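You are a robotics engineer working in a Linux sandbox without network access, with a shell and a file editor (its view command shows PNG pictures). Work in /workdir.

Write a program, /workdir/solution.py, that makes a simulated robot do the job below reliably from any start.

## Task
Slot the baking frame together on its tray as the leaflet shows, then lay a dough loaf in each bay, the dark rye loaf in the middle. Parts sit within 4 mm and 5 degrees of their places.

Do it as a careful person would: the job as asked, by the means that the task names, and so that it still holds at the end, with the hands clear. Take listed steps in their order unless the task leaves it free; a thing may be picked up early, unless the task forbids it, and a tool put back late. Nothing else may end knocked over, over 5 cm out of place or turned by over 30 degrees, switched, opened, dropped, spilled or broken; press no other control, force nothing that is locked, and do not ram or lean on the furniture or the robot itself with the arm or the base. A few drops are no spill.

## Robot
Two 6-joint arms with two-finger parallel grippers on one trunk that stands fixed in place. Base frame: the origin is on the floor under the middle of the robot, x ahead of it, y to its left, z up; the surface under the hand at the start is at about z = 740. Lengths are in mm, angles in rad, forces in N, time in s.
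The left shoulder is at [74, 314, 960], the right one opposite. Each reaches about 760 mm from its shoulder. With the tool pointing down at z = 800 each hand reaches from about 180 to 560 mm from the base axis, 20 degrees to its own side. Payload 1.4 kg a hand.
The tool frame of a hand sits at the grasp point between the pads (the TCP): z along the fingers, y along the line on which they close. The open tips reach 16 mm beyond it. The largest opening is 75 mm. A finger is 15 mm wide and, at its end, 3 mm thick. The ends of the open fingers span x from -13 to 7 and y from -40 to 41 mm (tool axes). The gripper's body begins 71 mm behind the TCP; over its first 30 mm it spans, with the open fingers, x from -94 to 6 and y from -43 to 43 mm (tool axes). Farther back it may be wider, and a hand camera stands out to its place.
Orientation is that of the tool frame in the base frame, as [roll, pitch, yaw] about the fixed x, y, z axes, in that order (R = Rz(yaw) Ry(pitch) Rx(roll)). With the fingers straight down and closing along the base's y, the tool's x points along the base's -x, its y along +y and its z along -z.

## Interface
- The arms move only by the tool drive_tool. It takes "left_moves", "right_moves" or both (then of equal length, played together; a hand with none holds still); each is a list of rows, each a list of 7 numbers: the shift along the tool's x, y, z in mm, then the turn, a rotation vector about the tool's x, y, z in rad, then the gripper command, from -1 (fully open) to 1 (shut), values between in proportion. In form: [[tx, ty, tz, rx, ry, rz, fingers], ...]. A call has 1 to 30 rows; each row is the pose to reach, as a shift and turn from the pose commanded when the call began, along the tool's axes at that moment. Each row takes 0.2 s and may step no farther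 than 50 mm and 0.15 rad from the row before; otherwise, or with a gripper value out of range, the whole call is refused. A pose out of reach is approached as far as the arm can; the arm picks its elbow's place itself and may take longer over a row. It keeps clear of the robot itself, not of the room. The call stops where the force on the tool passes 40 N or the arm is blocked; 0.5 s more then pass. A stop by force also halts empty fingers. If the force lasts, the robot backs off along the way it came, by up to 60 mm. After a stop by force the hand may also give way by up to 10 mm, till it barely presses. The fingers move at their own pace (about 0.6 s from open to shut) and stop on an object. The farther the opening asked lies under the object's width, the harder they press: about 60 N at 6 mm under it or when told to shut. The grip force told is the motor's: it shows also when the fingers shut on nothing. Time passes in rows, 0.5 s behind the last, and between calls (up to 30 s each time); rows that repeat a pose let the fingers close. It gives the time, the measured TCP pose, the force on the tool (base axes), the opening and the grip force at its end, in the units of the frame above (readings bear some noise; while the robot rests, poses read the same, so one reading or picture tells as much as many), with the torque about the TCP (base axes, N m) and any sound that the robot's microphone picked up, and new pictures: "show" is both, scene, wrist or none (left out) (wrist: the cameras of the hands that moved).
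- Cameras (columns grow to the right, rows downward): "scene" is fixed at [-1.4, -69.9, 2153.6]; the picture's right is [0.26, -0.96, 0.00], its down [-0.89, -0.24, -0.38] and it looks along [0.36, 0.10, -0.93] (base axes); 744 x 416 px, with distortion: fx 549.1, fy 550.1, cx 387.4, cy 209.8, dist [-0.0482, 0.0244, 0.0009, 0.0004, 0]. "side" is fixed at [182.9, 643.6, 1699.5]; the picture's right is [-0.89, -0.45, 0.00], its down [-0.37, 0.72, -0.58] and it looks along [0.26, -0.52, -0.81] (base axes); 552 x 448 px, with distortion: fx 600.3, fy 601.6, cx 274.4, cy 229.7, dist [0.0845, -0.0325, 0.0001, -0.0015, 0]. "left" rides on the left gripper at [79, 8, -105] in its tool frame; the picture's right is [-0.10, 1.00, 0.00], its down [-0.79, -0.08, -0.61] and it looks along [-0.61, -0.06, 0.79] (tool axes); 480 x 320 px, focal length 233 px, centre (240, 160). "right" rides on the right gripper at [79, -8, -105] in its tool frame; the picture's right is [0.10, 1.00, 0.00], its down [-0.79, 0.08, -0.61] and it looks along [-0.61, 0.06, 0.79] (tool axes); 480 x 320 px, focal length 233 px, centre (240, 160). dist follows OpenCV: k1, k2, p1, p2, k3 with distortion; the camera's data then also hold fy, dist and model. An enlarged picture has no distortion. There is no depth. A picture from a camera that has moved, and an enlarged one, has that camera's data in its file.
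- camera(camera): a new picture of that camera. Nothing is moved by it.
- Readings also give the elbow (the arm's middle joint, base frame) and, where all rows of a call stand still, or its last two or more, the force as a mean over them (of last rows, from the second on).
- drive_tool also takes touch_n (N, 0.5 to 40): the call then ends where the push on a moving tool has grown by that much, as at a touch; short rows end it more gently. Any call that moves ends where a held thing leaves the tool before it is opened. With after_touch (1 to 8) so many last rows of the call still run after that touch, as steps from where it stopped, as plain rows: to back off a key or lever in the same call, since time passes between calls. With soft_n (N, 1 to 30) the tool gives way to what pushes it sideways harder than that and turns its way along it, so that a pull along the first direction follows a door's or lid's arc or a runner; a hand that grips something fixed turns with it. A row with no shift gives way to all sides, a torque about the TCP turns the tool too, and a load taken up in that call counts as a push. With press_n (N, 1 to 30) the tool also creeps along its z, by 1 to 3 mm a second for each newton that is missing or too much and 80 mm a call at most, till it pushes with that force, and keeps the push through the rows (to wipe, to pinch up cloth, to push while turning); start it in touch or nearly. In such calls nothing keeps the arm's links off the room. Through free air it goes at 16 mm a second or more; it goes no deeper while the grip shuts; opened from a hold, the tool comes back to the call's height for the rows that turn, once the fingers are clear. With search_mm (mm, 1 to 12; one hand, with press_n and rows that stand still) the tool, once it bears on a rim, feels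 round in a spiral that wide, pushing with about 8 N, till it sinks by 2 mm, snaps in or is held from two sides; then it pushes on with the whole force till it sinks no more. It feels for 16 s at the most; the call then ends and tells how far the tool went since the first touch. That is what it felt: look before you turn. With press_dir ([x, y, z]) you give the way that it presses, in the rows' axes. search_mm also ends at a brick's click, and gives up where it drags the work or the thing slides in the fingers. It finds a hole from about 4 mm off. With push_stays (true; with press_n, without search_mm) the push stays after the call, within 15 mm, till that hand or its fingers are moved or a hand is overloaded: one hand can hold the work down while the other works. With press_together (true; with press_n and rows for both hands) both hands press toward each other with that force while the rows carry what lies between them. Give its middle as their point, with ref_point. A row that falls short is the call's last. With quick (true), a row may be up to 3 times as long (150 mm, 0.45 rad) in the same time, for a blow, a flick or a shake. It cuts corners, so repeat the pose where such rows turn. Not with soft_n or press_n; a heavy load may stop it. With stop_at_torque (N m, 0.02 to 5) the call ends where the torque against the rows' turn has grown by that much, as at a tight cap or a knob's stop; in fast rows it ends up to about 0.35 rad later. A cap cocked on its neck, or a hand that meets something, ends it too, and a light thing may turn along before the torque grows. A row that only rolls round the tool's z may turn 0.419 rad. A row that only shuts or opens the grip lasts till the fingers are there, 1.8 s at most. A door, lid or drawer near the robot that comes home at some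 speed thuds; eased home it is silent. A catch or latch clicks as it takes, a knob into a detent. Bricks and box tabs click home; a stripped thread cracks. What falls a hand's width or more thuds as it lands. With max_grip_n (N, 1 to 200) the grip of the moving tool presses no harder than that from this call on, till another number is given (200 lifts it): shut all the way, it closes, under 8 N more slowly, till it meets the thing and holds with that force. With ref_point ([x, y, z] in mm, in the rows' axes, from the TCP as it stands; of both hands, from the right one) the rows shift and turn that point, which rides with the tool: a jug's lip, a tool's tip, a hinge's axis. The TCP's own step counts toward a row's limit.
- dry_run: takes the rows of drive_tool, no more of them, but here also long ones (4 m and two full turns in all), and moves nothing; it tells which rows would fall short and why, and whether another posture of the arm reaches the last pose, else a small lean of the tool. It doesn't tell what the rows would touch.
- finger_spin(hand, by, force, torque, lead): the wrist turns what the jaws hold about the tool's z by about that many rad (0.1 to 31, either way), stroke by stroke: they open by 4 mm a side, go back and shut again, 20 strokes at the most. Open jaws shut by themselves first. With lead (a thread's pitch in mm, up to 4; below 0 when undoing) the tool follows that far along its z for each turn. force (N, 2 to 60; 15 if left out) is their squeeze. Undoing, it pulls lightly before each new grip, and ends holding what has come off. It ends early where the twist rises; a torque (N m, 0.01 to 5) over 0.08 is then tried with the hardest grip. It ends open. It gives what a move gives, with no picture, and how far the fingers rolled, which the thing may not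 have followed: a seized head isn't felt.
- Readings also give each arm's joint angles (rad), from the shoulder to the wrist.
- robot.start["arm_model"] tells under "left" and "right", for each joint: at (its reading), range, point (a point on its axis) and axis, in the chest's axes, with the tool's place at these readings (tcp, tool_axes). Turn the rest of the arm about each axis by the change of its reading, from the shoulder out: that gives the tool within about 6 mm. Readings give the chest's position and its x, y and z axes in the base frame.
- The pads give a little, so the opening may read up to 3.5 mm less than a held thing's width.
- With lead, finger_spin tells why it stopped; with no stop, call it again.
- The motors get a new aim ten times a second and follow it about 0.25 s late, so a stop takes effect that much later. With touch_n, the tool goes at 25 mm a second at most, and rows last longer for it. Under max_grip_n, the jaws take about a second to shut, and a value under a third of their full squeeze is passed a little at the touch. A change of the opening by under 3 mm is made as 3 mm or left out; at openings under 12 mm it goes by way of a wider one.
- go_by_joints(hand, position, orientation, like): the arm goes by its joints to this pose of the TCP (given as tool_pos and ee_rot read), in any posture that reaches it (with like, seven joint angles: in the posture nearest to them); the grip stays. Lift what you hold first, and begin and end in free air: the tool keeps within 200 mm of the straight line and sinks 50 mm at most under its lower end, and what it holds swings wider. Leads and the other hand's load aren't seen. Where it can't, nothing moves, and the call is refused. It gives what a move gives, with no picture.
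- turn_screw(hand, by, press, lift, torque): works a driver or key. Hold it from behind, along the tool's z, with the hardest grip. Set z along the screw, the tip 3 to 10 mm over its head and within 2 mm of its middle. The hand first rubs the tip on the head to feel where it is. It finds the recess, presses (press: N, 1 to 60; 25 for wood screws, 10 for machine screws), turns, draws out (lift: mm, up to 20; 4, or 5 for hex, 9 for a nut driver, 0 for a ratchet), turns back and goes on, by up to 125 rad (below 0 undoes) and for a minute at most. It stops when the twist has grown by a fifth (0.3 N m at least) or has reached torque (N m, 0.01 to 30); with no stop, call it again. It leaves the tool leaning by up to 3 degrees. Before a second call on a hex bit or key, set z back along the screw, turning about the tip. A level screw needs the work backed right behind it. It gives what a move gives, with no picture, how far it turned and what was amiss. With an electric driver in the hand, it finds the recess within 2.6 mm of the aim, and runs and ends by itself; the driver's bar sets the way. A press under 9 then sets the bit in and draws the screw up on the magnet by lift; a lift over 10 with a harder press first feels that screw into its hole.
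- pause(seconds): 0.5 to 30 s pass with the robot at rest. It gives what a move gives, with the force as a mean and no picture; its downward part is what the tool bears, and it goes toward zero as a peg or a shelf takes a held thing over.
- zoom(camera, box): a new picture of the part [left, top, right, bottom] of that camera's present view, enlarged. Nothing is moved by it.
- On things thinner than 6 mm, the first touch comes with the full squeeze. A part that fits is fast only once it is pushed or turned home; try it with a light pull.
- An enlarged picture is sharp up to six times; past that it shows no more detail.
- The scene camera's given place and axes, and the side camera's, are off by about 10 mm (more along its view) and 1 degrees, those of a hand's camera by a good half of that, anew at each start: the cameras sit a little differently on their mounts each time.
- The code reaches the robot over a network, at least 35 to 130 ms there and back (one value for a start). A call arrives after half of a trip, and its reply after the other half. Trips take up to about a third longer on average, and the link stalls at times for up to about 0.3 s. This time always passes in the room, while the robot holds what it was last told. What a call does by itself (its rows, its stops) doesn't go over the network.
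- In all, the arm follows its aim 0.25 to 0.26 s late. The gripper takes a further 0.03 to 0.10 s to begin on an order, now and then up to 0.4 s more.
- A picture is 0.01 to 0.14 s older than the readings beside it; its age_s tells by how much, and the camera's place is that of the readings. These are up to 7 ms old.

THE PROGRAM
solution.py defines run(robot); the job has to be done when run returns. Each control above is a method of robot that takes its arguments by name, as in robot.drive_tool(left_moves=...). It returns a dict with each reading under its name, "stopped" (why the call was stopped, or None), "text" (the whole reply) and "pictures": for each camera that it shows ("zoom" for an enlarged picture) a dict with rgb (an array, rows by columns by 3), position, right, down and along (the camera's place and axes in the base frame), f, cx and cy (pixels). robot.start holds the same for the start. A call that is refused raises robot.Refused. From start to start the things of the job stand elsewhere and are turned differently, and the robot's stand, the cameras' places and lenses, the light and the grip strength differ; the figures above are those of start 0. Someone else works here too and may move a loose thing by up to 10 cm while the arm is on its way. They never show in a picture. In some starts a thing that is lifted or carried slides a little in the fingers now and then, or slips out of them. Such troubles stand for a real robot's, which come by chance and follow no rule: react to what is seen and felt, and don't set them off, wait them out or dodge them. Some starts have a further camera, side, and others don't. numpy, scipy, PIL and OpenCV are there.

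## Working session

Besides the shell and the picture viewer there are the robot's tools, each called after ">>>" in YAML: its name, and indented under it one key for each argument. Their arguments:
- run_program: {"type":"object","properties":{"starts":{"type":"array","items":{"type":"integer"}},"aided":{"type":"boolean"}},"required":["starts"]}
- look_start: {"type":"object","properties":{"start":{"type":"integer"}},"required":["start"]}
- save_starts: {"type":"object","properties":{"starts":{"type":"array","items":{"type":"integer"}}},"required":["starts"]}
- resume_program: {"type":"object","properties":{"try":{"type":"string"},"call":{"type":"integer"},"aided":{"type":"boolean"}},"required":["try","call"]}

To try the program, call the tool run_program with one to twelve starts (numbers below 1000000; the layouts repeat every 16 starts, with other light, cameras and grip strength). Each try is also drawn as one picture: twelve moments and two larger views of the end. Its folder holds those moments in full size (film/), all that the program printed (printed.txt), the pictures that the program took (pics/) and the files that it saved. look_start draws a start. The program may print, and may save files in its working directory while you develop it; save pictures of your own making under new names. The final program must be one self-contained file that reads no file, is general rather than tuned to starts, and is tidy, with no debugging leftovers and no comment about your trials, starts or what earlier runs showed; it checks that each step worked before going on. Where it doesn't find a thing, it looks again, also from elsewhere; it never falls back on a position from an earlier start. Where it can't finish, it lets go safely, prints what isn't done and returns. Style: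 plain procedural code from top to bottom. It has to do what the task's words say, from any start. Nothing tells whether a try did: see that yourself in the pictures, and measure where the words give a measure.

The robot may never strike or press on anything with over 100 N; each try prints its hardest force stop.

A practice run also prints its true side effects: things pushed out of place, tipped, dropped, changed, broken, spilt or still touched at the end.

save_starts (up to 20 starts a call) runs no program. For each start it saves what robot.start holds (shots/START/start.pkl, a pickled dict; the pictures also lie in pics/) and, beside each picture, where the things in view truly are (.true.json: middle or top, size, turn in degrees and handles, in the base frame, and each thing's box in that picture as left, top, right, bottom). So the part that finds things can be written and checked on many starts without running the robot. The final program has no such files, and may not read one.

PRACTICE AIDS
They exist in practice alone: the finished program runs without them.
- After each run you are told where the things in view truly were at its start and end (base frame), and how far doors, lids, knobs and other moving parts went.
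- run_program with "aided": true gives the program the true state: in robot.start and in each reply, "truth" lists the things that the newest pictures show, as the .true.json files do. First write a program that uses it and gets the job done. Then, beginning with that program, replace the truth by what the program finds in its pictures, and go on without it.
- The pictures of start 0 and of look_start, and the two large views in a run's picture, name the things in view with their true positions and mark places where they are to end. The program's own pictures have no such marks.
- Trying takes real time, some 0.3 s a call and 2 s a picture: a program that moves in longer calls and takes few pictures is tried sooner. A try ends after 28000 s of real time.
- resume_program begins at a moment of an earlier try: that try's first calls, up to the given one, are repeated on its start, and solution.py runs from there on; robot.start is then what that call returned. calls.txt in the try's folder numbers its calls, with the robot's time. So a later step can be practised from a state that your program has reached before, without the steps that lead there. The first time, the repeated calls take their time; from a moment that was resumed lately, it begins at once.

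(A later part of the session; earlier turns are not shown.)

View /workdir/v/sc0.png

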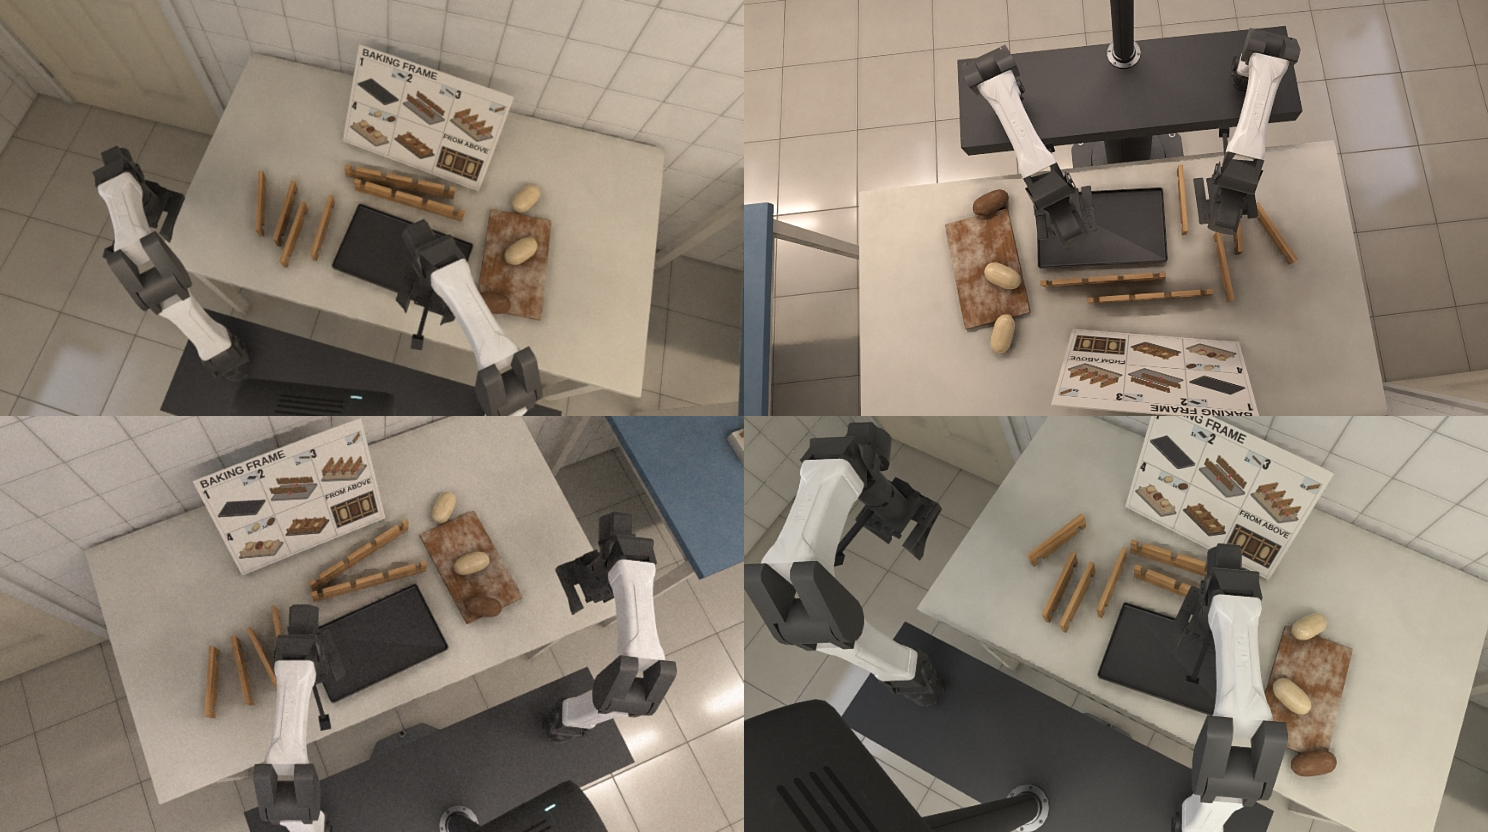

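View /workdir/v/sc1.png

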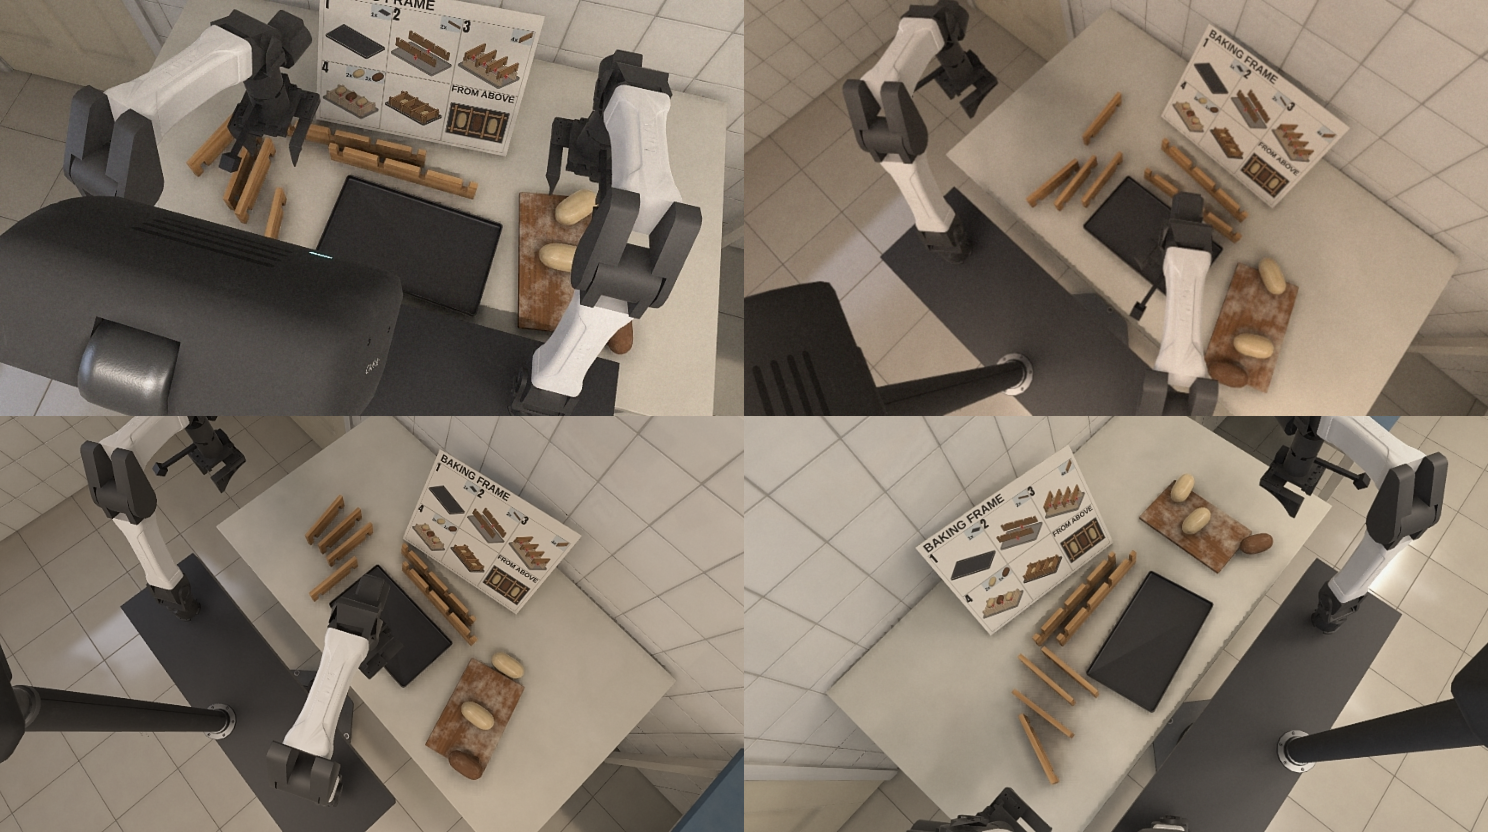

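View /workdir/v/sc2.png

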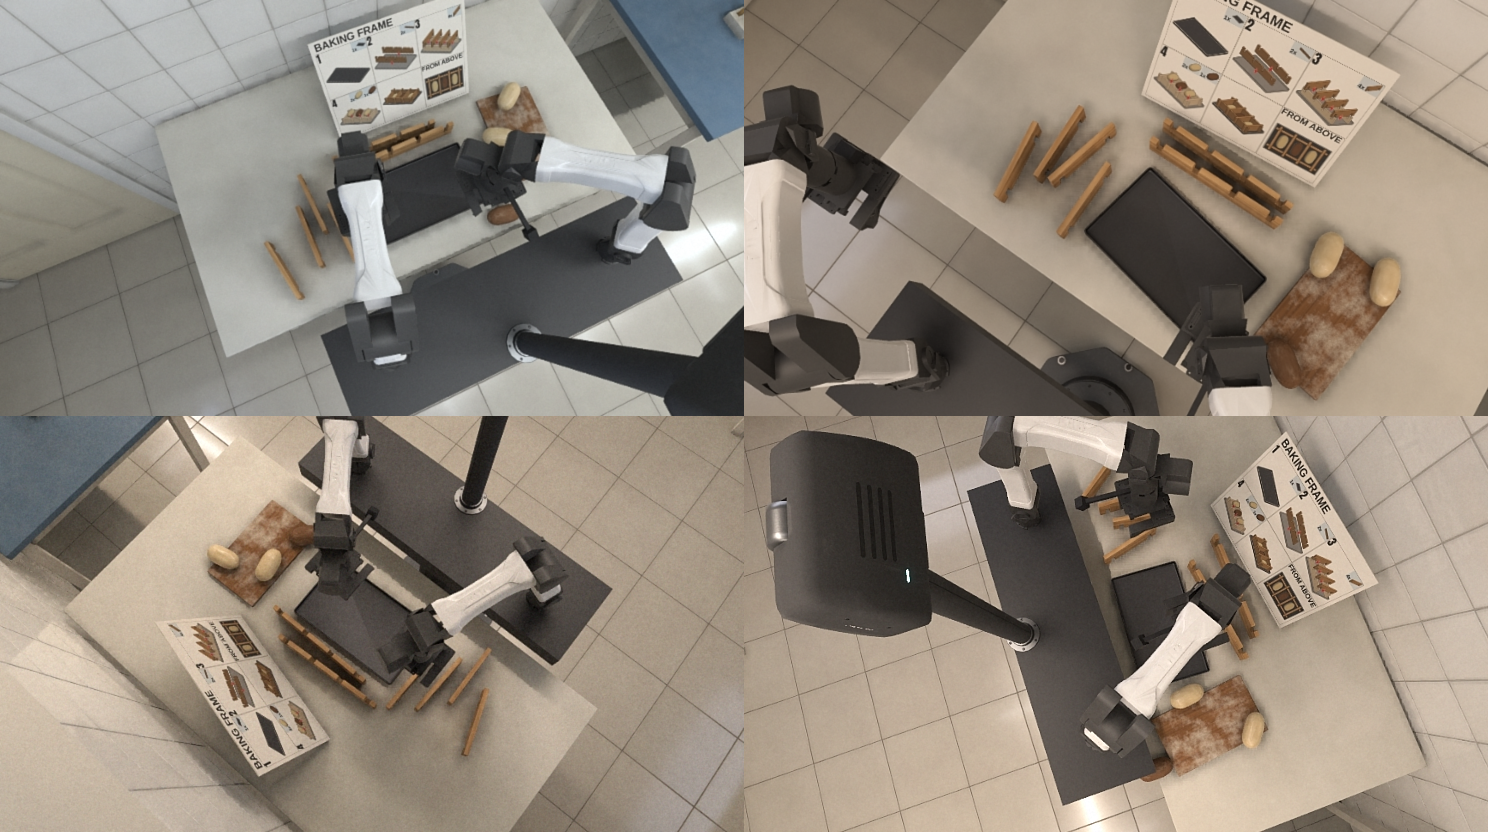

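```bash
cd /workdir; cat > solution.py <<'E'
import numpy as np, cv2, pickle
def proj(p,P):
    d=np.array(P)-p['position']; z=d@p['along']
    return p['cx']+p['f']*(d@p['right'])/z, p['cy']+p['f']*(d@p['down'])/z
def run(robot):
    s=robot.start
    print(s.keys()); print(s['truth'])
    p=s['pictures']['scene']
    out={}
    for n,b in dict(leaf=[335,35,525,195],l2=[395,65,455,130],l3=[445,85,510,145],l4=[342,95,402,160],l5=[388,115,448,170],l6=[432,125,497,190],tray=[325,160,485,300],cross=[245,160,345,275],loaf=[465,175,565,330]).items():
        r=robot.zoom(camera='scene',box=b)
        z=r['pictures']['zoom']; print(n,{k:v for k,v in z.items() if k!='rgb'},z['rgb'].shape, r['text'])
        cv2.imwrite(n+'.png',z['rgb'][:,:,::-1]); out[n]=z
    for n,b in dict(s1=[130,130,290,290],s2=[90,270,300,420],s3=[195,135,395,320]).items():
        r=robot.zoom(camera='side',box=b)
        z=r['pictures']['zoom']
        cv2.imwrite(n+'.png',z['rgb'][:,:,::-1]); out[n]=z
    pickle.dump(out,open('z.pkl','wb'))
E
```

```text
(no output)
```

>>> run_program:
  starts: [0]
  aided: true

```text
start 0: the program ran to its end; ended at 1 s after 12 calls; force stops 0; side effects: none; picture: runs/003_start0/film.png
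truly, at the start (base frame, mm): frame baking tray middle [451.0, 9.0, 748.0], turned -95.0 degrees; long frame side middle [605.0, 35.0, 767.0], turned -92.0 degrees; long frame side middle [651.0, 74.0, 767.0], turned -88.0 degrees; frame cross board middle [465.0, 236.0, 767.0], turned 2.0 degrees; frame cross board middle [426.0, 304.0, 767.0], turned 0.0 degrees; frame cross board middle [476.0, 346.0, 767.0], turned 4.0 degrees; frame cross board middle [486.0, 422.0, 767.0], turned 18.0 degrees; rye dough loaf middle [386.0, -242.0, 771.0], turned -83.0 degrees; white dough loaf middle [543.0, -290.0, 771.0], turned 139.0 degrees; white dough loaf middle [703.0, -278.0, 759.0], turned 150.0 degrees; floured loaf board middle [515.0, -283.0, 746.0], turned -86.0 degrees
truly, at the end (base frame, mm): frame baking tray middle [451.0, 9.0, 748.0], turned -95.0 degrees; long frame side middle [605.0, 35.0, 767.0], turned -92.0 degrees; long frame side middle [651.0, 74.0, 767.0], turned -88.0 degrees; frame cross board middle [465.0, 236.0, 767.0], turned 2.0 degrees; frame cross board middle [426.0, 304.0, 767.0], turned 0.0 degrees; frame cross board middle [476.0, 346.0, 767.0], turned 4.0 degrees; frame cross board middle [486.0, 422.0, 767.0], turned 18.0 degrees; rye dough loaf middle [386.0, -242.0, 771.0], turned -83.0 degrees; white dough loaf middle [543.0, -290.0, 771.0], turned 139.0 degrees; white dough loaf middle [703.0, -278.0, 759.0], turned 150.0 degrees; floured loaf board middle [515.0, -283.0, 746.0], turned -86.0 degrees
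ition': array([-1.4000e+00, -6.9900e+01,  2.1536e+03]), 'right': array([ 0.2622, -0.965 ,  0.    ]), 'down': array([-0.8933, -0.2428, -0.3782]), 'along': array([ 0.3649,  0.0992, -0.9257]), 'f': 3498.6, 'cx': 131.6, 'cy': 925.3, 'age_s': 0.047} (417, 744, 3) 6.37 times; it has an f, cx and cy of its own
l3 {'position': array([-1.4000e+00, -6.9900e+01,  2.1536e+03]), 'right': array([ 0.2622, -0.965 ,  0.    ]), 'down': array([-0.8933, -0.2428, -0.3782]), 'along': array([ 0.3649,  0.0992, -0.9257]), 'f': 3782.4, 'cx': -251.0, 'cy': 862.7, 'age_s': 0.05} (417, 744, 3) 6.89 times; it has an f, cx and cy of its own
l4 {'position': array([-1.4000e+00, -6.9900e+01,  2.1536e+03]), 'right': array([ 0.2622, -0.965 ,  0.    ]), 'down': array([-0.8933, -0.2428, -0.3782]), 'along': array([ 0.3649,  0.0992, -0.9257]), 'f': 3512.5, 'cx': 470.8, 'cy': 735.1, 'age_s': 0.03} (417, 744, 3) 6.40 times; it has an f, cx and cy of its own
l5 {'position': array([-1.4000e+00, -6.9900e+01,  2.1536e+03]), 'right': array([ 0.2622, -0.965 ,  0.    ]), 'down': array([-0.8933, -0.2428, -0.3782]), 'along': array([ 0.3649,  0.0992, -0.9257]), 'f': 4154.7, 'cx': 140.0, 'cy': 717.8, 'age_s': 0.043} (417, 744, 3) 7.57 times; it has an f, cx and cy of its own
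l6 {'position': array([-1.4000e+00, -6.9900e+01,  2.1536e+03]), 'right': array([ 0.2622, -0.965 ,  0.    ]), 'down': array([-0.8933, -0.2428, -0.3782]), 'along': array([ 0.3649,  0.0992, -0.9257]), 'f': 3512.5, 'cx': -122.4, 'cy': 543.5, 'age_s': 0.023} (417, 744, 3) 6.40 times; it has an f, cx and cy of its own
tray {'position': array([-1.4000e+00, -6.9900e+01,  2.1536e+03]), 'right': array([ 0.2622, -0.965 ,  0.    ]), 'down': array([-0.8933, -0.2428, -0.3782]), 'along': array([ 0.3649,  0.0992, -0.9257]), 'f': 1634.3, 'cx': 319.4, 'cy': 148.3, 'age_s': 0.026} (417, 744, 3) 2.98 times; it has an f, cx and cy of its own
cross {'position': array([-1.4000e+00, -6.9900e+01,  2.1536e+03]), 'right': array([ 0.2622, -0.965 ,  0.    ]), 'down': array([-0.8933, -0.2428, -0.3782]), 'along': array([ 0.3649,  0.0992, -0.9257]), 'f': 1987.3, 'cx': 707.5, 'cy': 180.6, 'age_s': 0.03} (417, 744, 3) 3.62 times; it has an f, cx and cy of its own
loaf {'position': array([-1.4000e+00, -6.9900e+01,  2.1536e+03]), 'right': array([ 0.2622, -0.965 ,  0.    ]), 'down': array([-0.8933, -0.2428, -0.3782]), 'along': array([ 0.3649,  0.0992, -0.9257]), 'f': 1471.5, 'cx': 28.5, 'cy': 93.5, 'age_s': 0.043} (417, 744, 3) 2.68 times; it has an f, cx and cy of its own
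```

```bash
cd /workdir/runs/003_start0; ls . *; head -c 2500 printed.txt; cat calls.txt; python3 -c "
import cv2,numpy as np,glob
def g(n):
    return cv2.imread(glob.glob('**/'+n+'.png',recursive=True)[0])
cv2.imwrite('/workdir/v/a.png',np.vstack([np.hstack([g('leaf'),g('l2')]),np.hstack([g('l3'),g('l4')]),np.hstack([g('l5'),g('l6')])]))
cv2.imwrite('/workdir/v/b.png',np.vstack([np.hstack([g('tray'),g('cross')]),np.hstack([g('loaf'),g('loaf')*0])]))
cv2.imwrite('/workdir/v/c.png',np.hstack([g('s1'),g('s2'),g('s3')]))
"
```

```text
calls.txt
cross.png
film.png
l2.png
l3.png
l4.png
l5.png
l6.png
leaf.png
loaf.png
printed.txt
s1.png
s2.png
s3.png
solution.py
tray.png
z.pkl

.:
calls.txt
cross.png
film
film.png
l2.png
l3.png
l4.png
l5.png
l6.png
leaf.png
loaf.png
pics
printed.txt
s1.png
s2.png
s3.png
solution.py
tray.png
z.pkl

film:
00_0s.png
01_0s.png
02_0s.png
03_0s.png
04_0s.png
05_0s.png
06_1s.png
07_1s.png
08_1s.png
09_1s.png
10_1s.png
11_1s.png

pics:
000_left.json
000_left.png
000_right.json
000_right.png
000_scene.json
000_scene.png
000_side.json
000_side.png
001_zoom.json
001_zoom.png
002_zoom.json
002_zoom.png
003_zoom.json
003_zoom.png
004_zoom.json
004_zoom.png
005_zoom.json
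005_zoom.png
006_zoom.json
006_zoom.png
007_zoom.json
007_zoom.png
008_zoom.json
008_zoom.png
009_zoom.json
009_zoom.png
010_zoom.json
010_zoom.png
011_zoom.json
011_zoom.png
012_zoom.json
012_zoom.png
dict_keys(['stopped', 'text', 'time_s', 'left_tool_pos', 'left_ee_rot', 'left_contact_force', 'left_ft_torque', 'left_grip_width', 'left_grip_force', 'left_joint angles', 'left_elbow', 'right_tool_pos', 'right_ee_rot', 'right_contact_force', 'right_ft_torque', 'right_grip_width', 'right_grip_force', 'right_joint angles', 'right_elbow', 'chest position', 'chest axes', 'truth', 'pictures', 'arm_model'])
[{'name': 'frame baking tray', 'centre': [451.0, 9.0, 748.0], 'size': [334.0, 197.0, 16.0], 'yaw': -95.0, 'tilt': 0, 'foot_top_z': [740.0, 756.0]}, {'name': 'long frame side', 'centre': [605.0, 35.0, 767.0], 'size': [312.0, 12.0, 55.0], 'yaw': -92.0, 'tilt': 0, 'foot_top_z': [740.0, 795.0]}, {'name': 'long frame side', 'centre': [651.0, 74.0, 767.0], 'size': [312.0, 12.0, 55.0], 'yaw': -88.0, 'tilt': 0, 'foot_top_z': [740.0, 795.0]}, {'name': 'frame cross board', 'centre': [465.0, 236.0, 767.0], 'size': [175.0, 12.0, 55.0], 'yaw': 2.0, 'tilt': 0, 'foot_top_z': [740.0, 795.0]}, {'name': 'frame cross board', 'centre': [426.0, 304.0, 767.0], 'size': [175.0, 12.0, 55.0], 'yaw': 0.0, 'tilt': 0, 'foot_top_z': [740.0, 795.0]}, {'name': 'frame cross board', 'centre': [476.0, 346.0, 767.0], 'size': [175.0, 12.0, 55.0], 'yaw': 4.0, 'tilt': 0, 'foot_top_z': [740.0, 795.0]}, {'name': 'frame cross board', 'centre': [486.0, 422.0, 767.0], 'size': [175.0, 12.0, 55.0], 'yaw': 18.0, 'tilt': 0, 'foot_top_z': [740.0, 795.0]}, {'name': 'rye dough loaf', 'centre': [386.0, -242.0, 771.0], 'size': [98.0, 52.0, 38.0], 'yaw': -83.0, 'tilt': 0, 'foot_top_z': [752.0, 790.0]}, {'name': 'white dough loaf',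 'centre': [543.0, -290.0, 771.0], 'size': [98.0, 52.0, 38.0], 'yaw': 139.0, 'tilt': 0, 'foot_top_z': [752.0, 790.0]}, {'name': 'white dough loaf', 'centre': [703.0, -278.0, 759.0], 'size': [98.0, 52.0, 38.0], 'yaw': 150.0, 'tilt': 0, 'foot_top_z': [740.0, 778.0]}, {'name': 'floured loaf board', 'centre': [515.0, -283.0, 746.0], 'size': [170.0, 280.0, 12.0], 'yaw': -86.0, 'tilt': 0, 'foot_top_z': [740.0, 752.0]}]
leaf {'position': array([-1.4000e+00, -6.9900e+01,  2.1536e+03]), 'right': array([ 0.2622, -0.965 ,  0.    ]), 'down': array([-0.8933, -0.2428, -0.3782]), 'along': array([ 0.3649,  0.0992, -0.9257]), 'f': 1421.1, 'cx': 260.7, 'cy': 455.1, 'age_s': 0.044} (417, 744, 3) 2.59 times; it has an f, cx and cy of its own
l2 {'position': array([-1.4000e+00, -6.9900e+01,  2.1536e+03]), 'right': array([ 0.2622, -0.965 ,  0.    ]), 'down': array([-0.8933, -0.2428, -0.3782]), 'along': array1 0.1 s zoom
2 0.1 s zoom
3 0.2 s zoom
4 0.3 s zoom
5 0.4 s zoom
6 0.4 s zoom
7 0.5 s zoom
8 0.6 s zoom
9 0.7 s zoom
10 0.7 s zoom
11 0.8 s zoom
12 0.9 s zoom
```

View /workdir/v/a.png

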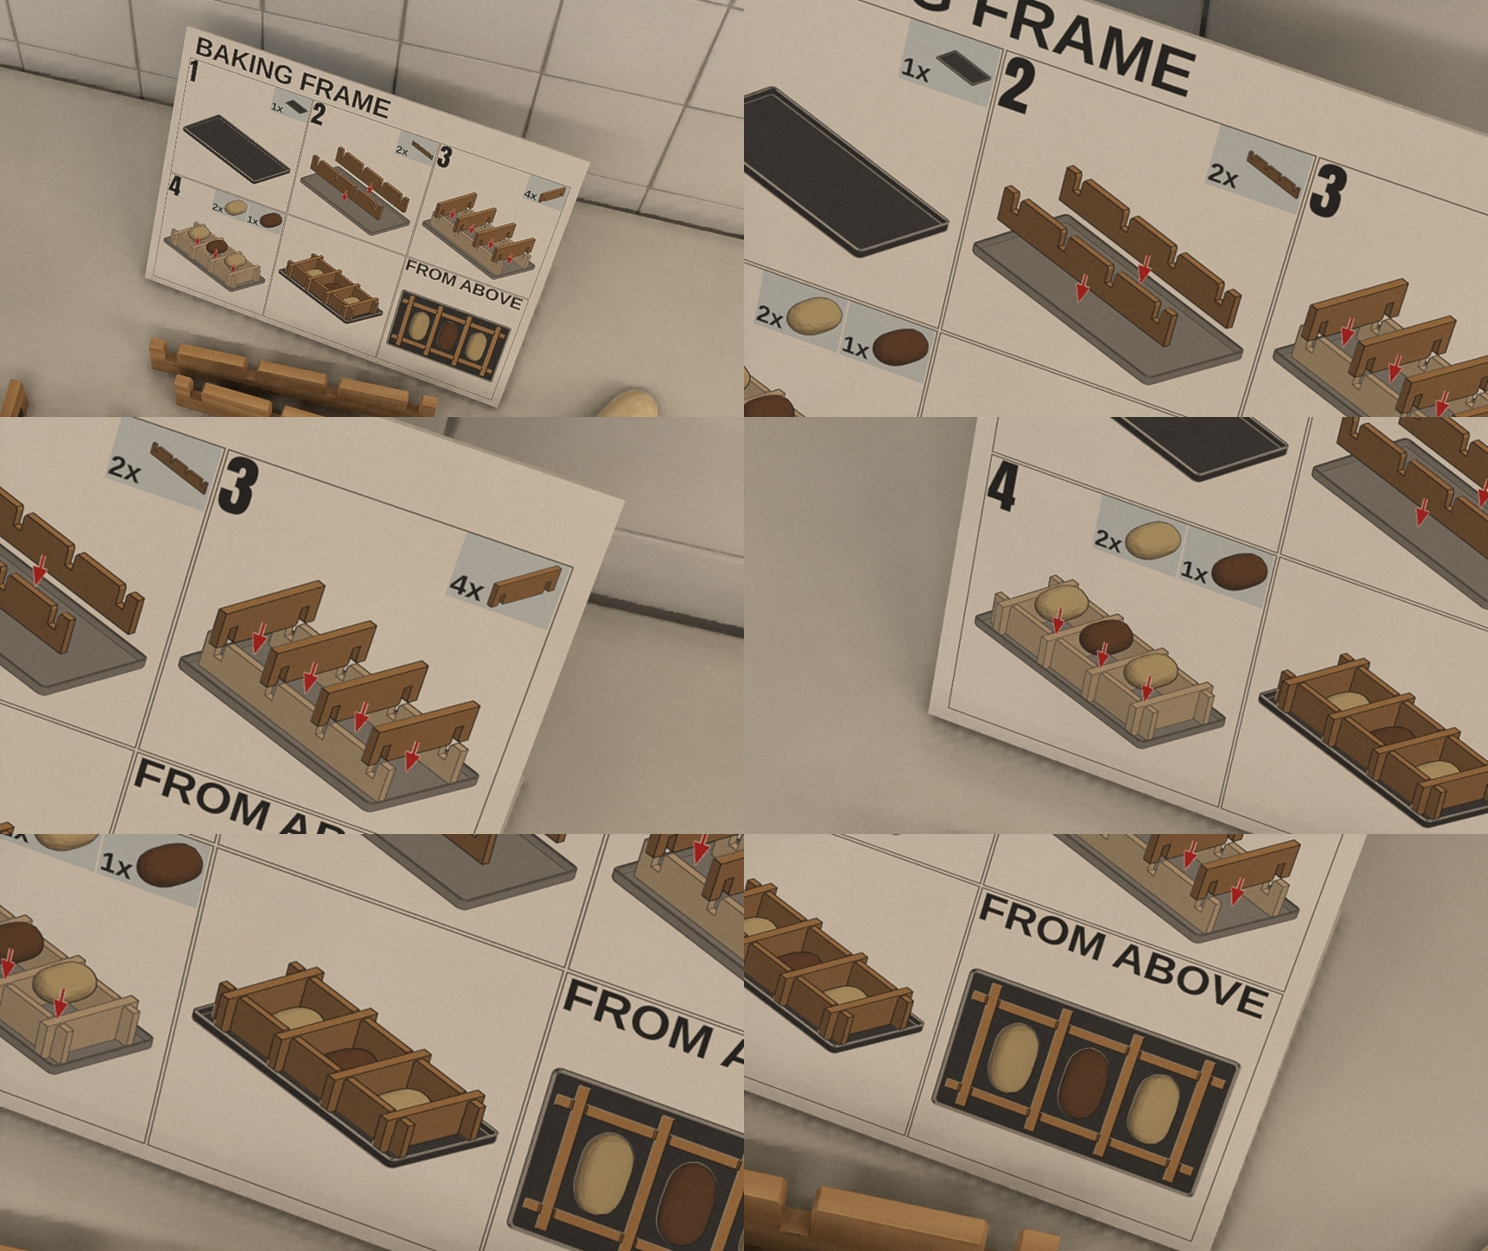

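View /workdir/v/b.png

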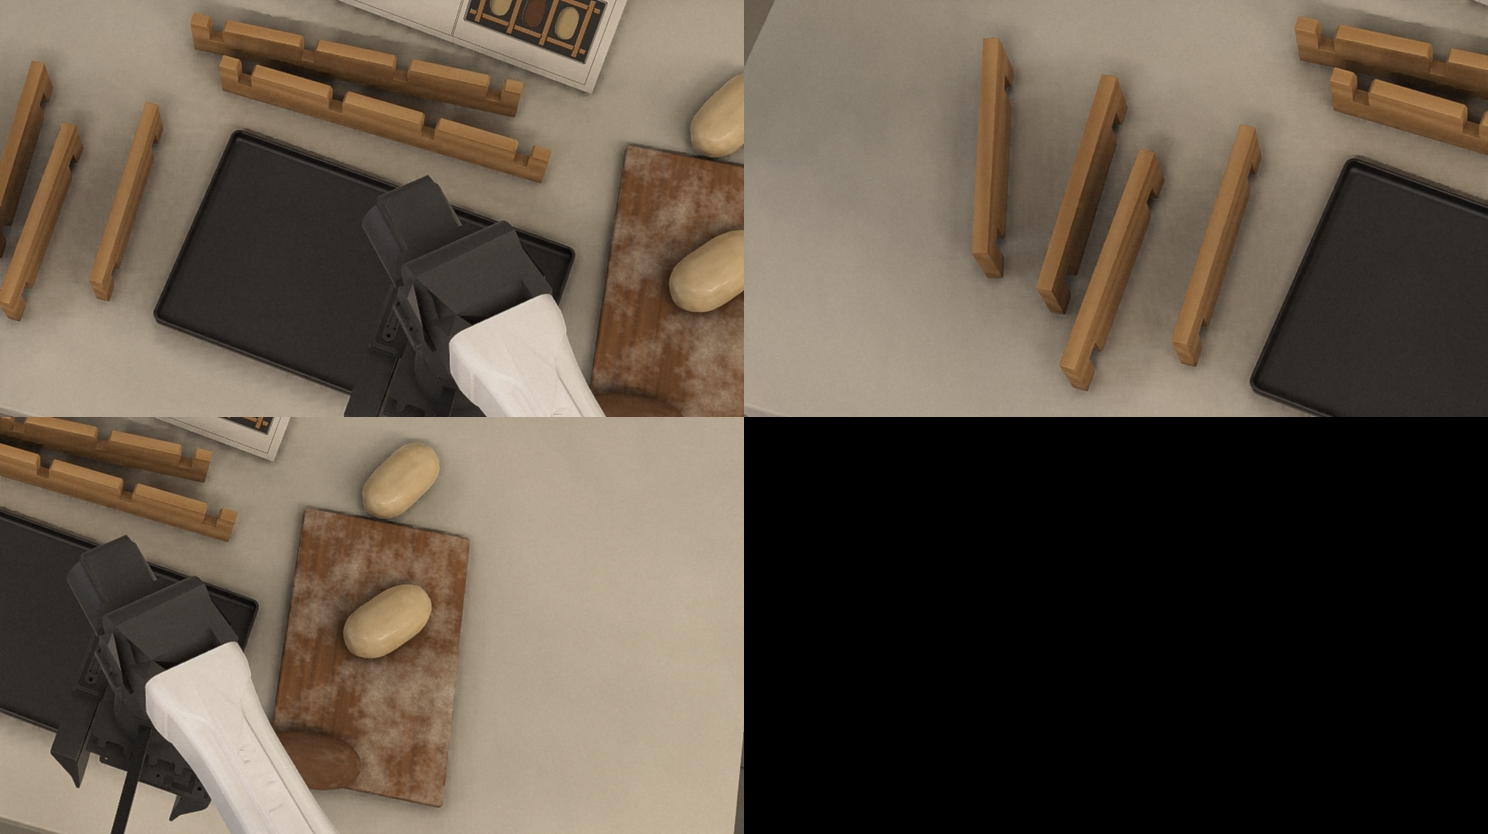

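View /workdir/v/c.png

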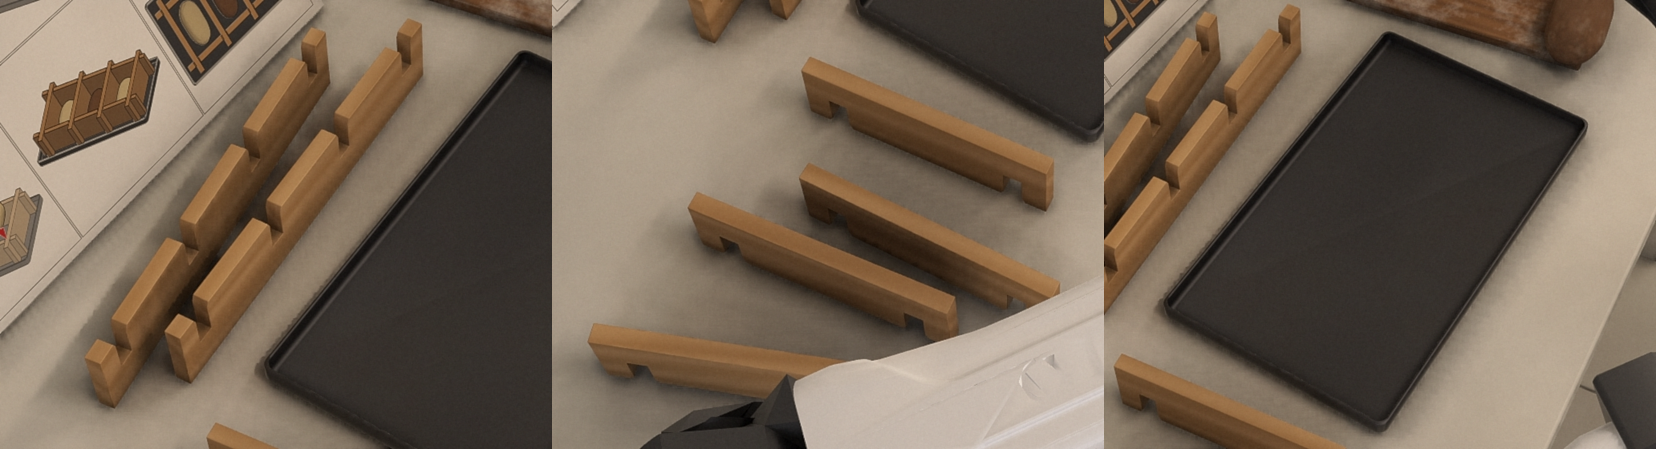

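View /workdir/runs/003_start0/film.png

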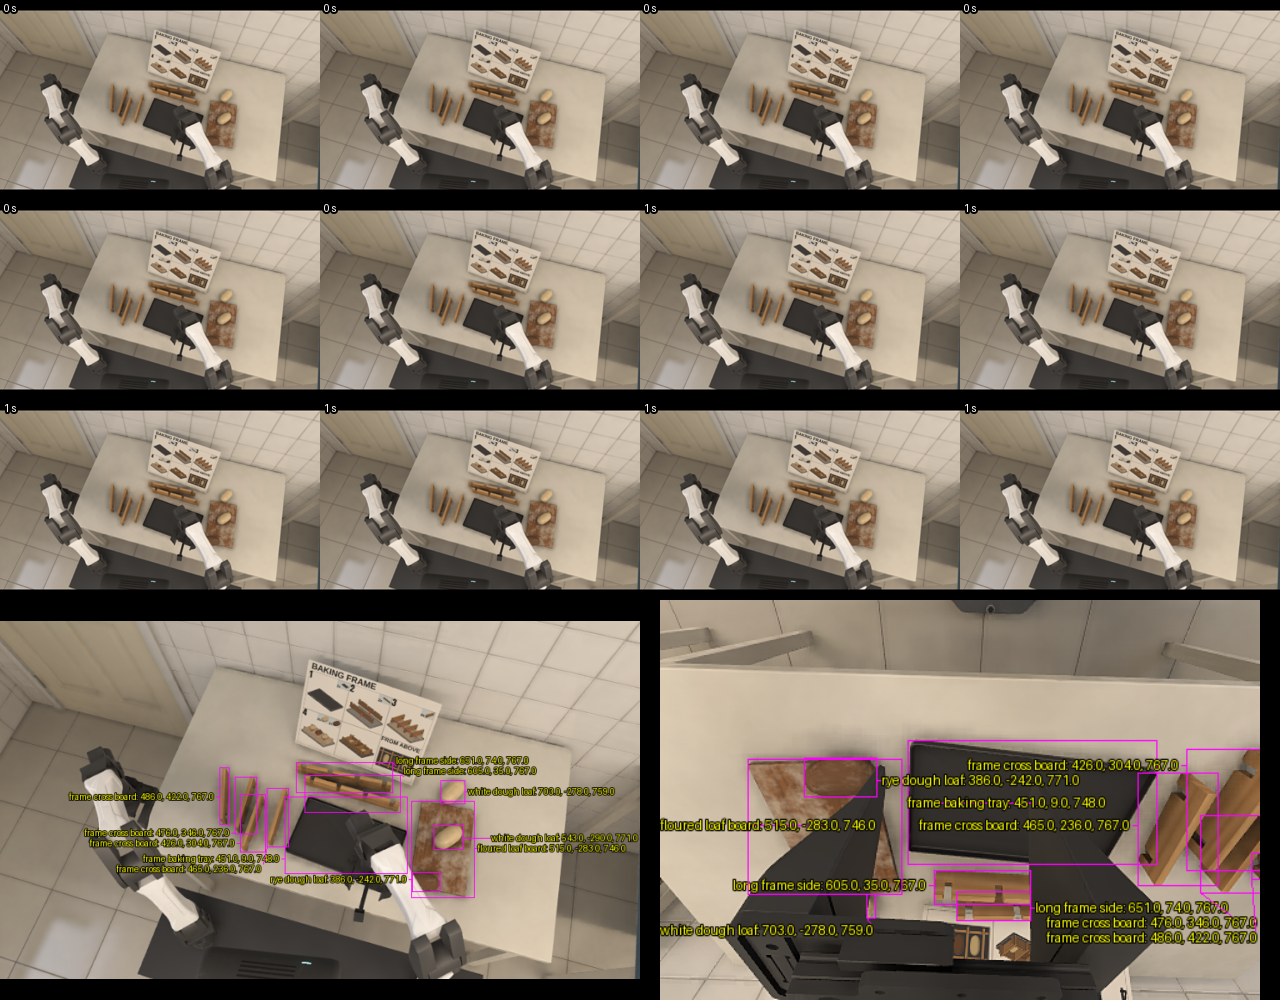

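```bash
cd /workdir; cat > dev/base0.py <<'E'
import numpy as np, cv2, pickle, time
from scipy.spatial.transform import Rotation as Rot
LOG=[]
def pose(r,h):
    T=np.eye(4); T[:3,:3]=Rot.from_euler('xyz',r[h+'_ee_rot']).as_matrix(); T[:3,3]=r[h+'_tool_pos']; return T
def tool(p,yaw=0,tilt=0,lean=0):
    T=np.eye(4); R0=np.diag([-1.,1,-1])
    T[:3,:3]=Rot.from_euler('z',yaw,degrees=True).as_matrix()@R0@Rot.from_euler('XY',[lean,-tilt],degrees=True).as_matrix(); T[:3,3]=p; return T
S={}
def rows(A,B,g,mm=30,rad=.1,hold=0):
    D=np.linalg.inv(A)@B; t=D[:3,3]; w=Rot.from_matrix(D[:3,:3]).as_rotvec()
    n=int(max(1,np.ceil(np.linalg.norm(t)/mm),np.ceil(np.linalg.norm(w)/rad)))
    R=[[*map(float,t*k/n),*map(float,w*k/n),g] for k in range(1,n+1)]
    return R+[R[-1]]*hold
def err(A,B):
    return np.round(A[:3,3]-B[:3,3],1), np.round(np.degrees(Rot.from_matrix(A[:3,:3]@B[:3,:3].T).as_rotvec()),2)
def cmd(robot,h,B,g=-1,tag='',mm=30,rad=.1,hold=0,**kw):
    r=robot.drive_tool(**{h+'_moves':rows(S[h],B,g,mm,rad,hold)},**kw); S[h]=B.copy(); S['r']=r
    print(tag,h,r['time_s'],*err(pose(r,h),B),r[h+'_contact_force'],r[h+'_joint angles'],r['stopped'])
    LOG.append(dict(tag=tag,h=h,cmd=B.copy(),r=r)); return r
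def init(robot):
    for h in('left','right'): S[h]=pose(robot.start,h)
    S['r']=robot.start; LOG.append(dict(tag='start',r=robot.start))
def save(): pickle.dump(LOG,open('log.pkl','wb'))
def proj(p,P):
    d=np.array(P)-p['position']; z=d@p['along']
    return p['cx']+p['f']*(d@p['right'])/z, p['cy']+p['f']*(d@p['down'])/z
def zoomat(robot,c,P,half,tag=''):
    p=robot.start['pictures'][c]; u,v=proj(p,P); k=half*p['f']/np.linalg.norm(np.array(P)-p['position'])
    H,W=p['rgb'].shape[:2]
    r=robot.zoom(camera=c,box=[int(max(0,u-k)),int(max(0,v-k)),int(min(W,u+k)),int(min(H,v+k))]); LOG.append(dict(tag=tag,cam=c,r=r)); return r
E
cat dev/base0.py > solution.py; cat >> solution.py <<'E'
def run(robot):
    init(robot); t0=time.time()
    h='right'
    r=cmd(robot,h,tool([400,-60,880]),tag='a',show='wrist'); print(r['text']); print(r.keys())
    r=robot.pause(seconds=2); print('pause',*err(pose(r,h),S[h]))
    for ax in range(3):
        for d in [1]*8+[-1]*10:
            B=S[h].copy(); B[ax,3]+=d; cmd(robot,h,B,tag='s%d'%ax)
    print(time.time()-t0)
    for p,y,t,l in [([430,-40,850],0,15,0),([430,-40,850],30,15,0),([430,-40,850],0,15,0),([430,-40,850],-30,15,0),([430,-40,850],0,15,0),([430,-40,850],0,15,10),([430,-40,850],0,15,0),([430,-40,850],0,15,-10),([430,-40,850],0,15,0),([430,-40,850],0,30,0),([430,-40,850],0,15,0),([430,0,850],90,0,0),([500,0,850],90,-15,0),([430,0,850],30,0,0),([430,-40,850],-70,0,0)]:
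        cmd(robot,h,tool(p,y,t,l),tag='p',show='wrist',hold=2)
    print(time.time()-t0)
    r=robot.dry_run(right_moves=rows(S[h],tool([700,0,800],0,0),-1,200,1)); print(r)
    cmd(robot,h,tool([350,-300,950],-20,0,0),tag='p',show='wrist',hold=2)
    h='left'
    cmd(robot,h,tool([380,200,900],0,10,0),tag='p',show='wrist',hold=2)
    cmd(robot,h,tool([450,30,850],0,25,0),tag='p',show='both',hold=2)
    zoomat(robot,'side',[430,30,930],160,'z');zoomat(robot,'scene',[430,30,930],200,'z')
    for g in (0,.68,1): cmd(robot,h,S[h],g,tag='g',show='wrist',hold=5)
    cmd(robot,h,tool([300,550,950],20,0,0),tag='p',hold=2)
    zoomat(robot,'side',[605,130,770],70,'z');zoomat(robot,'side',[605,0,770],70,'z');zoomat(robot,'side',[465,236,770],85,'z');zoomat(robot,'side',[520,20,770],200,'z');zoomat(robot,'side',[460,300,770],150,'z')
    zoomat(robot,'scene',[620,50,770],95,'z');zoomat(robot,'scene',[451,9,750],150,'z');zoomat(robot,'scene',[460,330,750],130,'z');zoomat(robot,'scene',[520,-280,750],220,'z')
    save()
E
```

```text
(no output)
```

>>> run_program:
  starts: [0]
  aided: true

```text
start 0: the program ran to its end; ended at 98 s after 90 calls; force stops 0; side effects: none; picture: runs/004_start0/film.png
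truly, at the start (base frame, mm): frame baking tray middle [451.0, 9.0, 748.0], turned -95.0 degrees; long frame side middle [605.0, 35.0, 767.0], turned -92.0 degrees; long frame side middle [651.0, 74.0, 767.0], turned -88.0 degrees; frame cross board middle [465.0, 236.0, 767.0], turned 2.0 degrees; frame cross board middle [426.0, 304.0, 767.0], turned 0.0 degrees; frame cross board middle [476.0, 346.0, 767.0], turned 4.0 degrees; frame cross board middle [486.0, 422.0, 767.0], turned 18.0 degrees; rye dough loaf middle [386.0, -242.0, 771.0], turned -83.0 degrees; white dough loaf middle [543.0, -290.0, 771.0], turned 139.0 degrees; white dough loaf middle [703.0, -278.0, 759.0], turned 150.0 degrees; floured loaf board middle [515.0, -283.0, 746.0], turned -86.0 degrees
truly, at the end (base frame, mm): frame baking tray middle [451.0, 9.0, 748.0], turned -95.0 degrees; long frame side middle [605.0, 35.0, 767.0], turned -92.0 degrees; long frame side middle [651.0, 74.0, 767.0], turned -88.0 degrees; frame cross board middle [465.0, 236.0, 767.0], turned 2.0 degrees; frame cross board middle [426.0, 304.0, 767.0], turned 0.0 degrees; frame cross board middle [476.0, 346.0, 767.0], turned 4.0 degrees; frame cross board middle [486.0, 422.0, 767.0], turned 18.0 degrees; rye dough loaf middle [386.0, -242.0, 771.0], turned -83.0 degrees; white dough loaf middle [543.0, -290.0, 771.0], turned 139.0 degrees; white dough loaf middle [703.0, -278.0, 759.0], turned 150.0 degrees; floured loaf board middle [515.0, -283.0, 746.0], turned -86.0 degrees
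oot_top_z': [740.0, 756.0]}, {'name': 'long frame side', 'centre': [605.0, 35.0, 767.0], 'size': [312.0, 12.0, 55.0], 'yaw': -92.0, 'tilt': 0, 'foot_top_z': [740.0, 795.0]}, {'name': 'long frame side', 'centre': [651.0, 74.0, 767.0], 'size': [312.0, 12.0, 55.0], 'yaw': -88.0, 'tilt': 0, 'foot_top_z': [740.0, 795.0]}, {'name': 'frame cross board', 'centre': [465.0, 236.0, 767.0], 'size': [175.0, 12.0, 55.0], 'yaw': 2.0, 'tilt': 0, 'foot_top_z': [740.0, 795.0]}, {'name': 'frame cross board', 'centre': [426.0, 304.0, 767.0], 'size': [175.0, 12.0, 55.0], 'yaw': 0.0, 'tilt': 0, 'foot_top_z': [740.0, 795.0]}, {'name': 'frame cross board', 'centre': [476.0, 346.0, 767.0], 'size': [175.0, 12.0, 55.0], 'yaw': 4.0, 'tilt': 0, 'foot_top_z': [740.0, 795.0]}, {'name': 'frame cross board', 'centre': [486.0, 422.0, 767.0], 'size': [175.0, 12.0, 55.0], 'yaw': 18.0, 'tilt': 0, 'foot_top_z': [740.0, 795.0]}, {'name': 'rye dough loaf', 'centre': [386.0, -242.0, 771.0], 'size': [98.0, 52.0, 38.0], 'yaw': -83.0, 'tilt': 0, 'foot_top_z': [752.0, 790.0]}, {'name': 'white dough loaf', 'centre': [543.0, -290.0, 771.0], 'size': [98.0, 52.0, 38.0], 'yaw': 139.0, 'tilt': 0, 'foot_top_z': [752.0, 790.0]}, {'name': 'white dough loaf', 'centre': [703.0, -278.0, 759.0], 'size': [98.0, 52.0, 38.0], 'yaw': 150.0, 'tilt': 0, 'foot_top_z': [740.0, 778.0]}, {'name': 'floured loaf board', 'centre': [515.0, -283.0, 746.0], 'size': [170.0, 280.0, 12.0], 'yaw': -86.0, 'tilt': 0, 'foot_top_z': [740.0, 752.0]}, {'name': 'baking frame leaflet', 'centre': [814.0, 50.0, 873.0], 'size': [420.0, 193.0, 265.0], 'yaw': -97.0, 'tilt': 0, 'foot_top_z': [740.0, 1005.0]}], 'pictures': {}}
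p right 80.5 [-61.3 -13.7 -72.7] [12.12  0.87 -0.57] [2.0, -0.5, -2.7] [-0.23, 0.145, 0.0, 2.124, 0.935, 1.367, 0.122] None
p left 84.0 [-8.4  3.1  2.1] [-0.31  0.6  -0.32] [-5.9, 2.8, -1.4] [0.286, 0.258, 0.0, 1.829, 0.895, 1.611, 0.276] None
p left 86.4 [-4.5  3.4  2.5] [ 0.09  0.88 -0.68] [-5.6, 4.9, -0.5] [0.641, 0.654, 0.0, 1.47, 0.67, 1.813, 0.585] None
g left 88.5 [-2.7  2.1  2.7] [-0.29  0.42 -0.63] [-3.8, 4.1, 0.3] [0.641, 0.654, 0.0, 1.47, 0.66, 1.815, 0.586] None
g left 90.5 [-2.5  2.1  2.7] [-0.29  0.42 -0.63] [-4.3, 4.6, -0.1] [0.641, 0.654, 0.0, 1.47, 0.66, 1.815, 0.586] None
g left 92.5 [-2.5  1.9  2.8] [-0.29  0.31 -0.63] [-3.7, 3.4, 0.0] [0.641, 0.654, 0.0, 1.468, 0.66, 1.815, 0.586] None
p left 97.2 [-1.  -1.6  3.2] [ 0.14 -0.8   0.6 ] [-5.7, -6.4, -2.6] [-0.759, 0.428, 0.0, 1.407, 1.293, 1.564, -0.4] None
```

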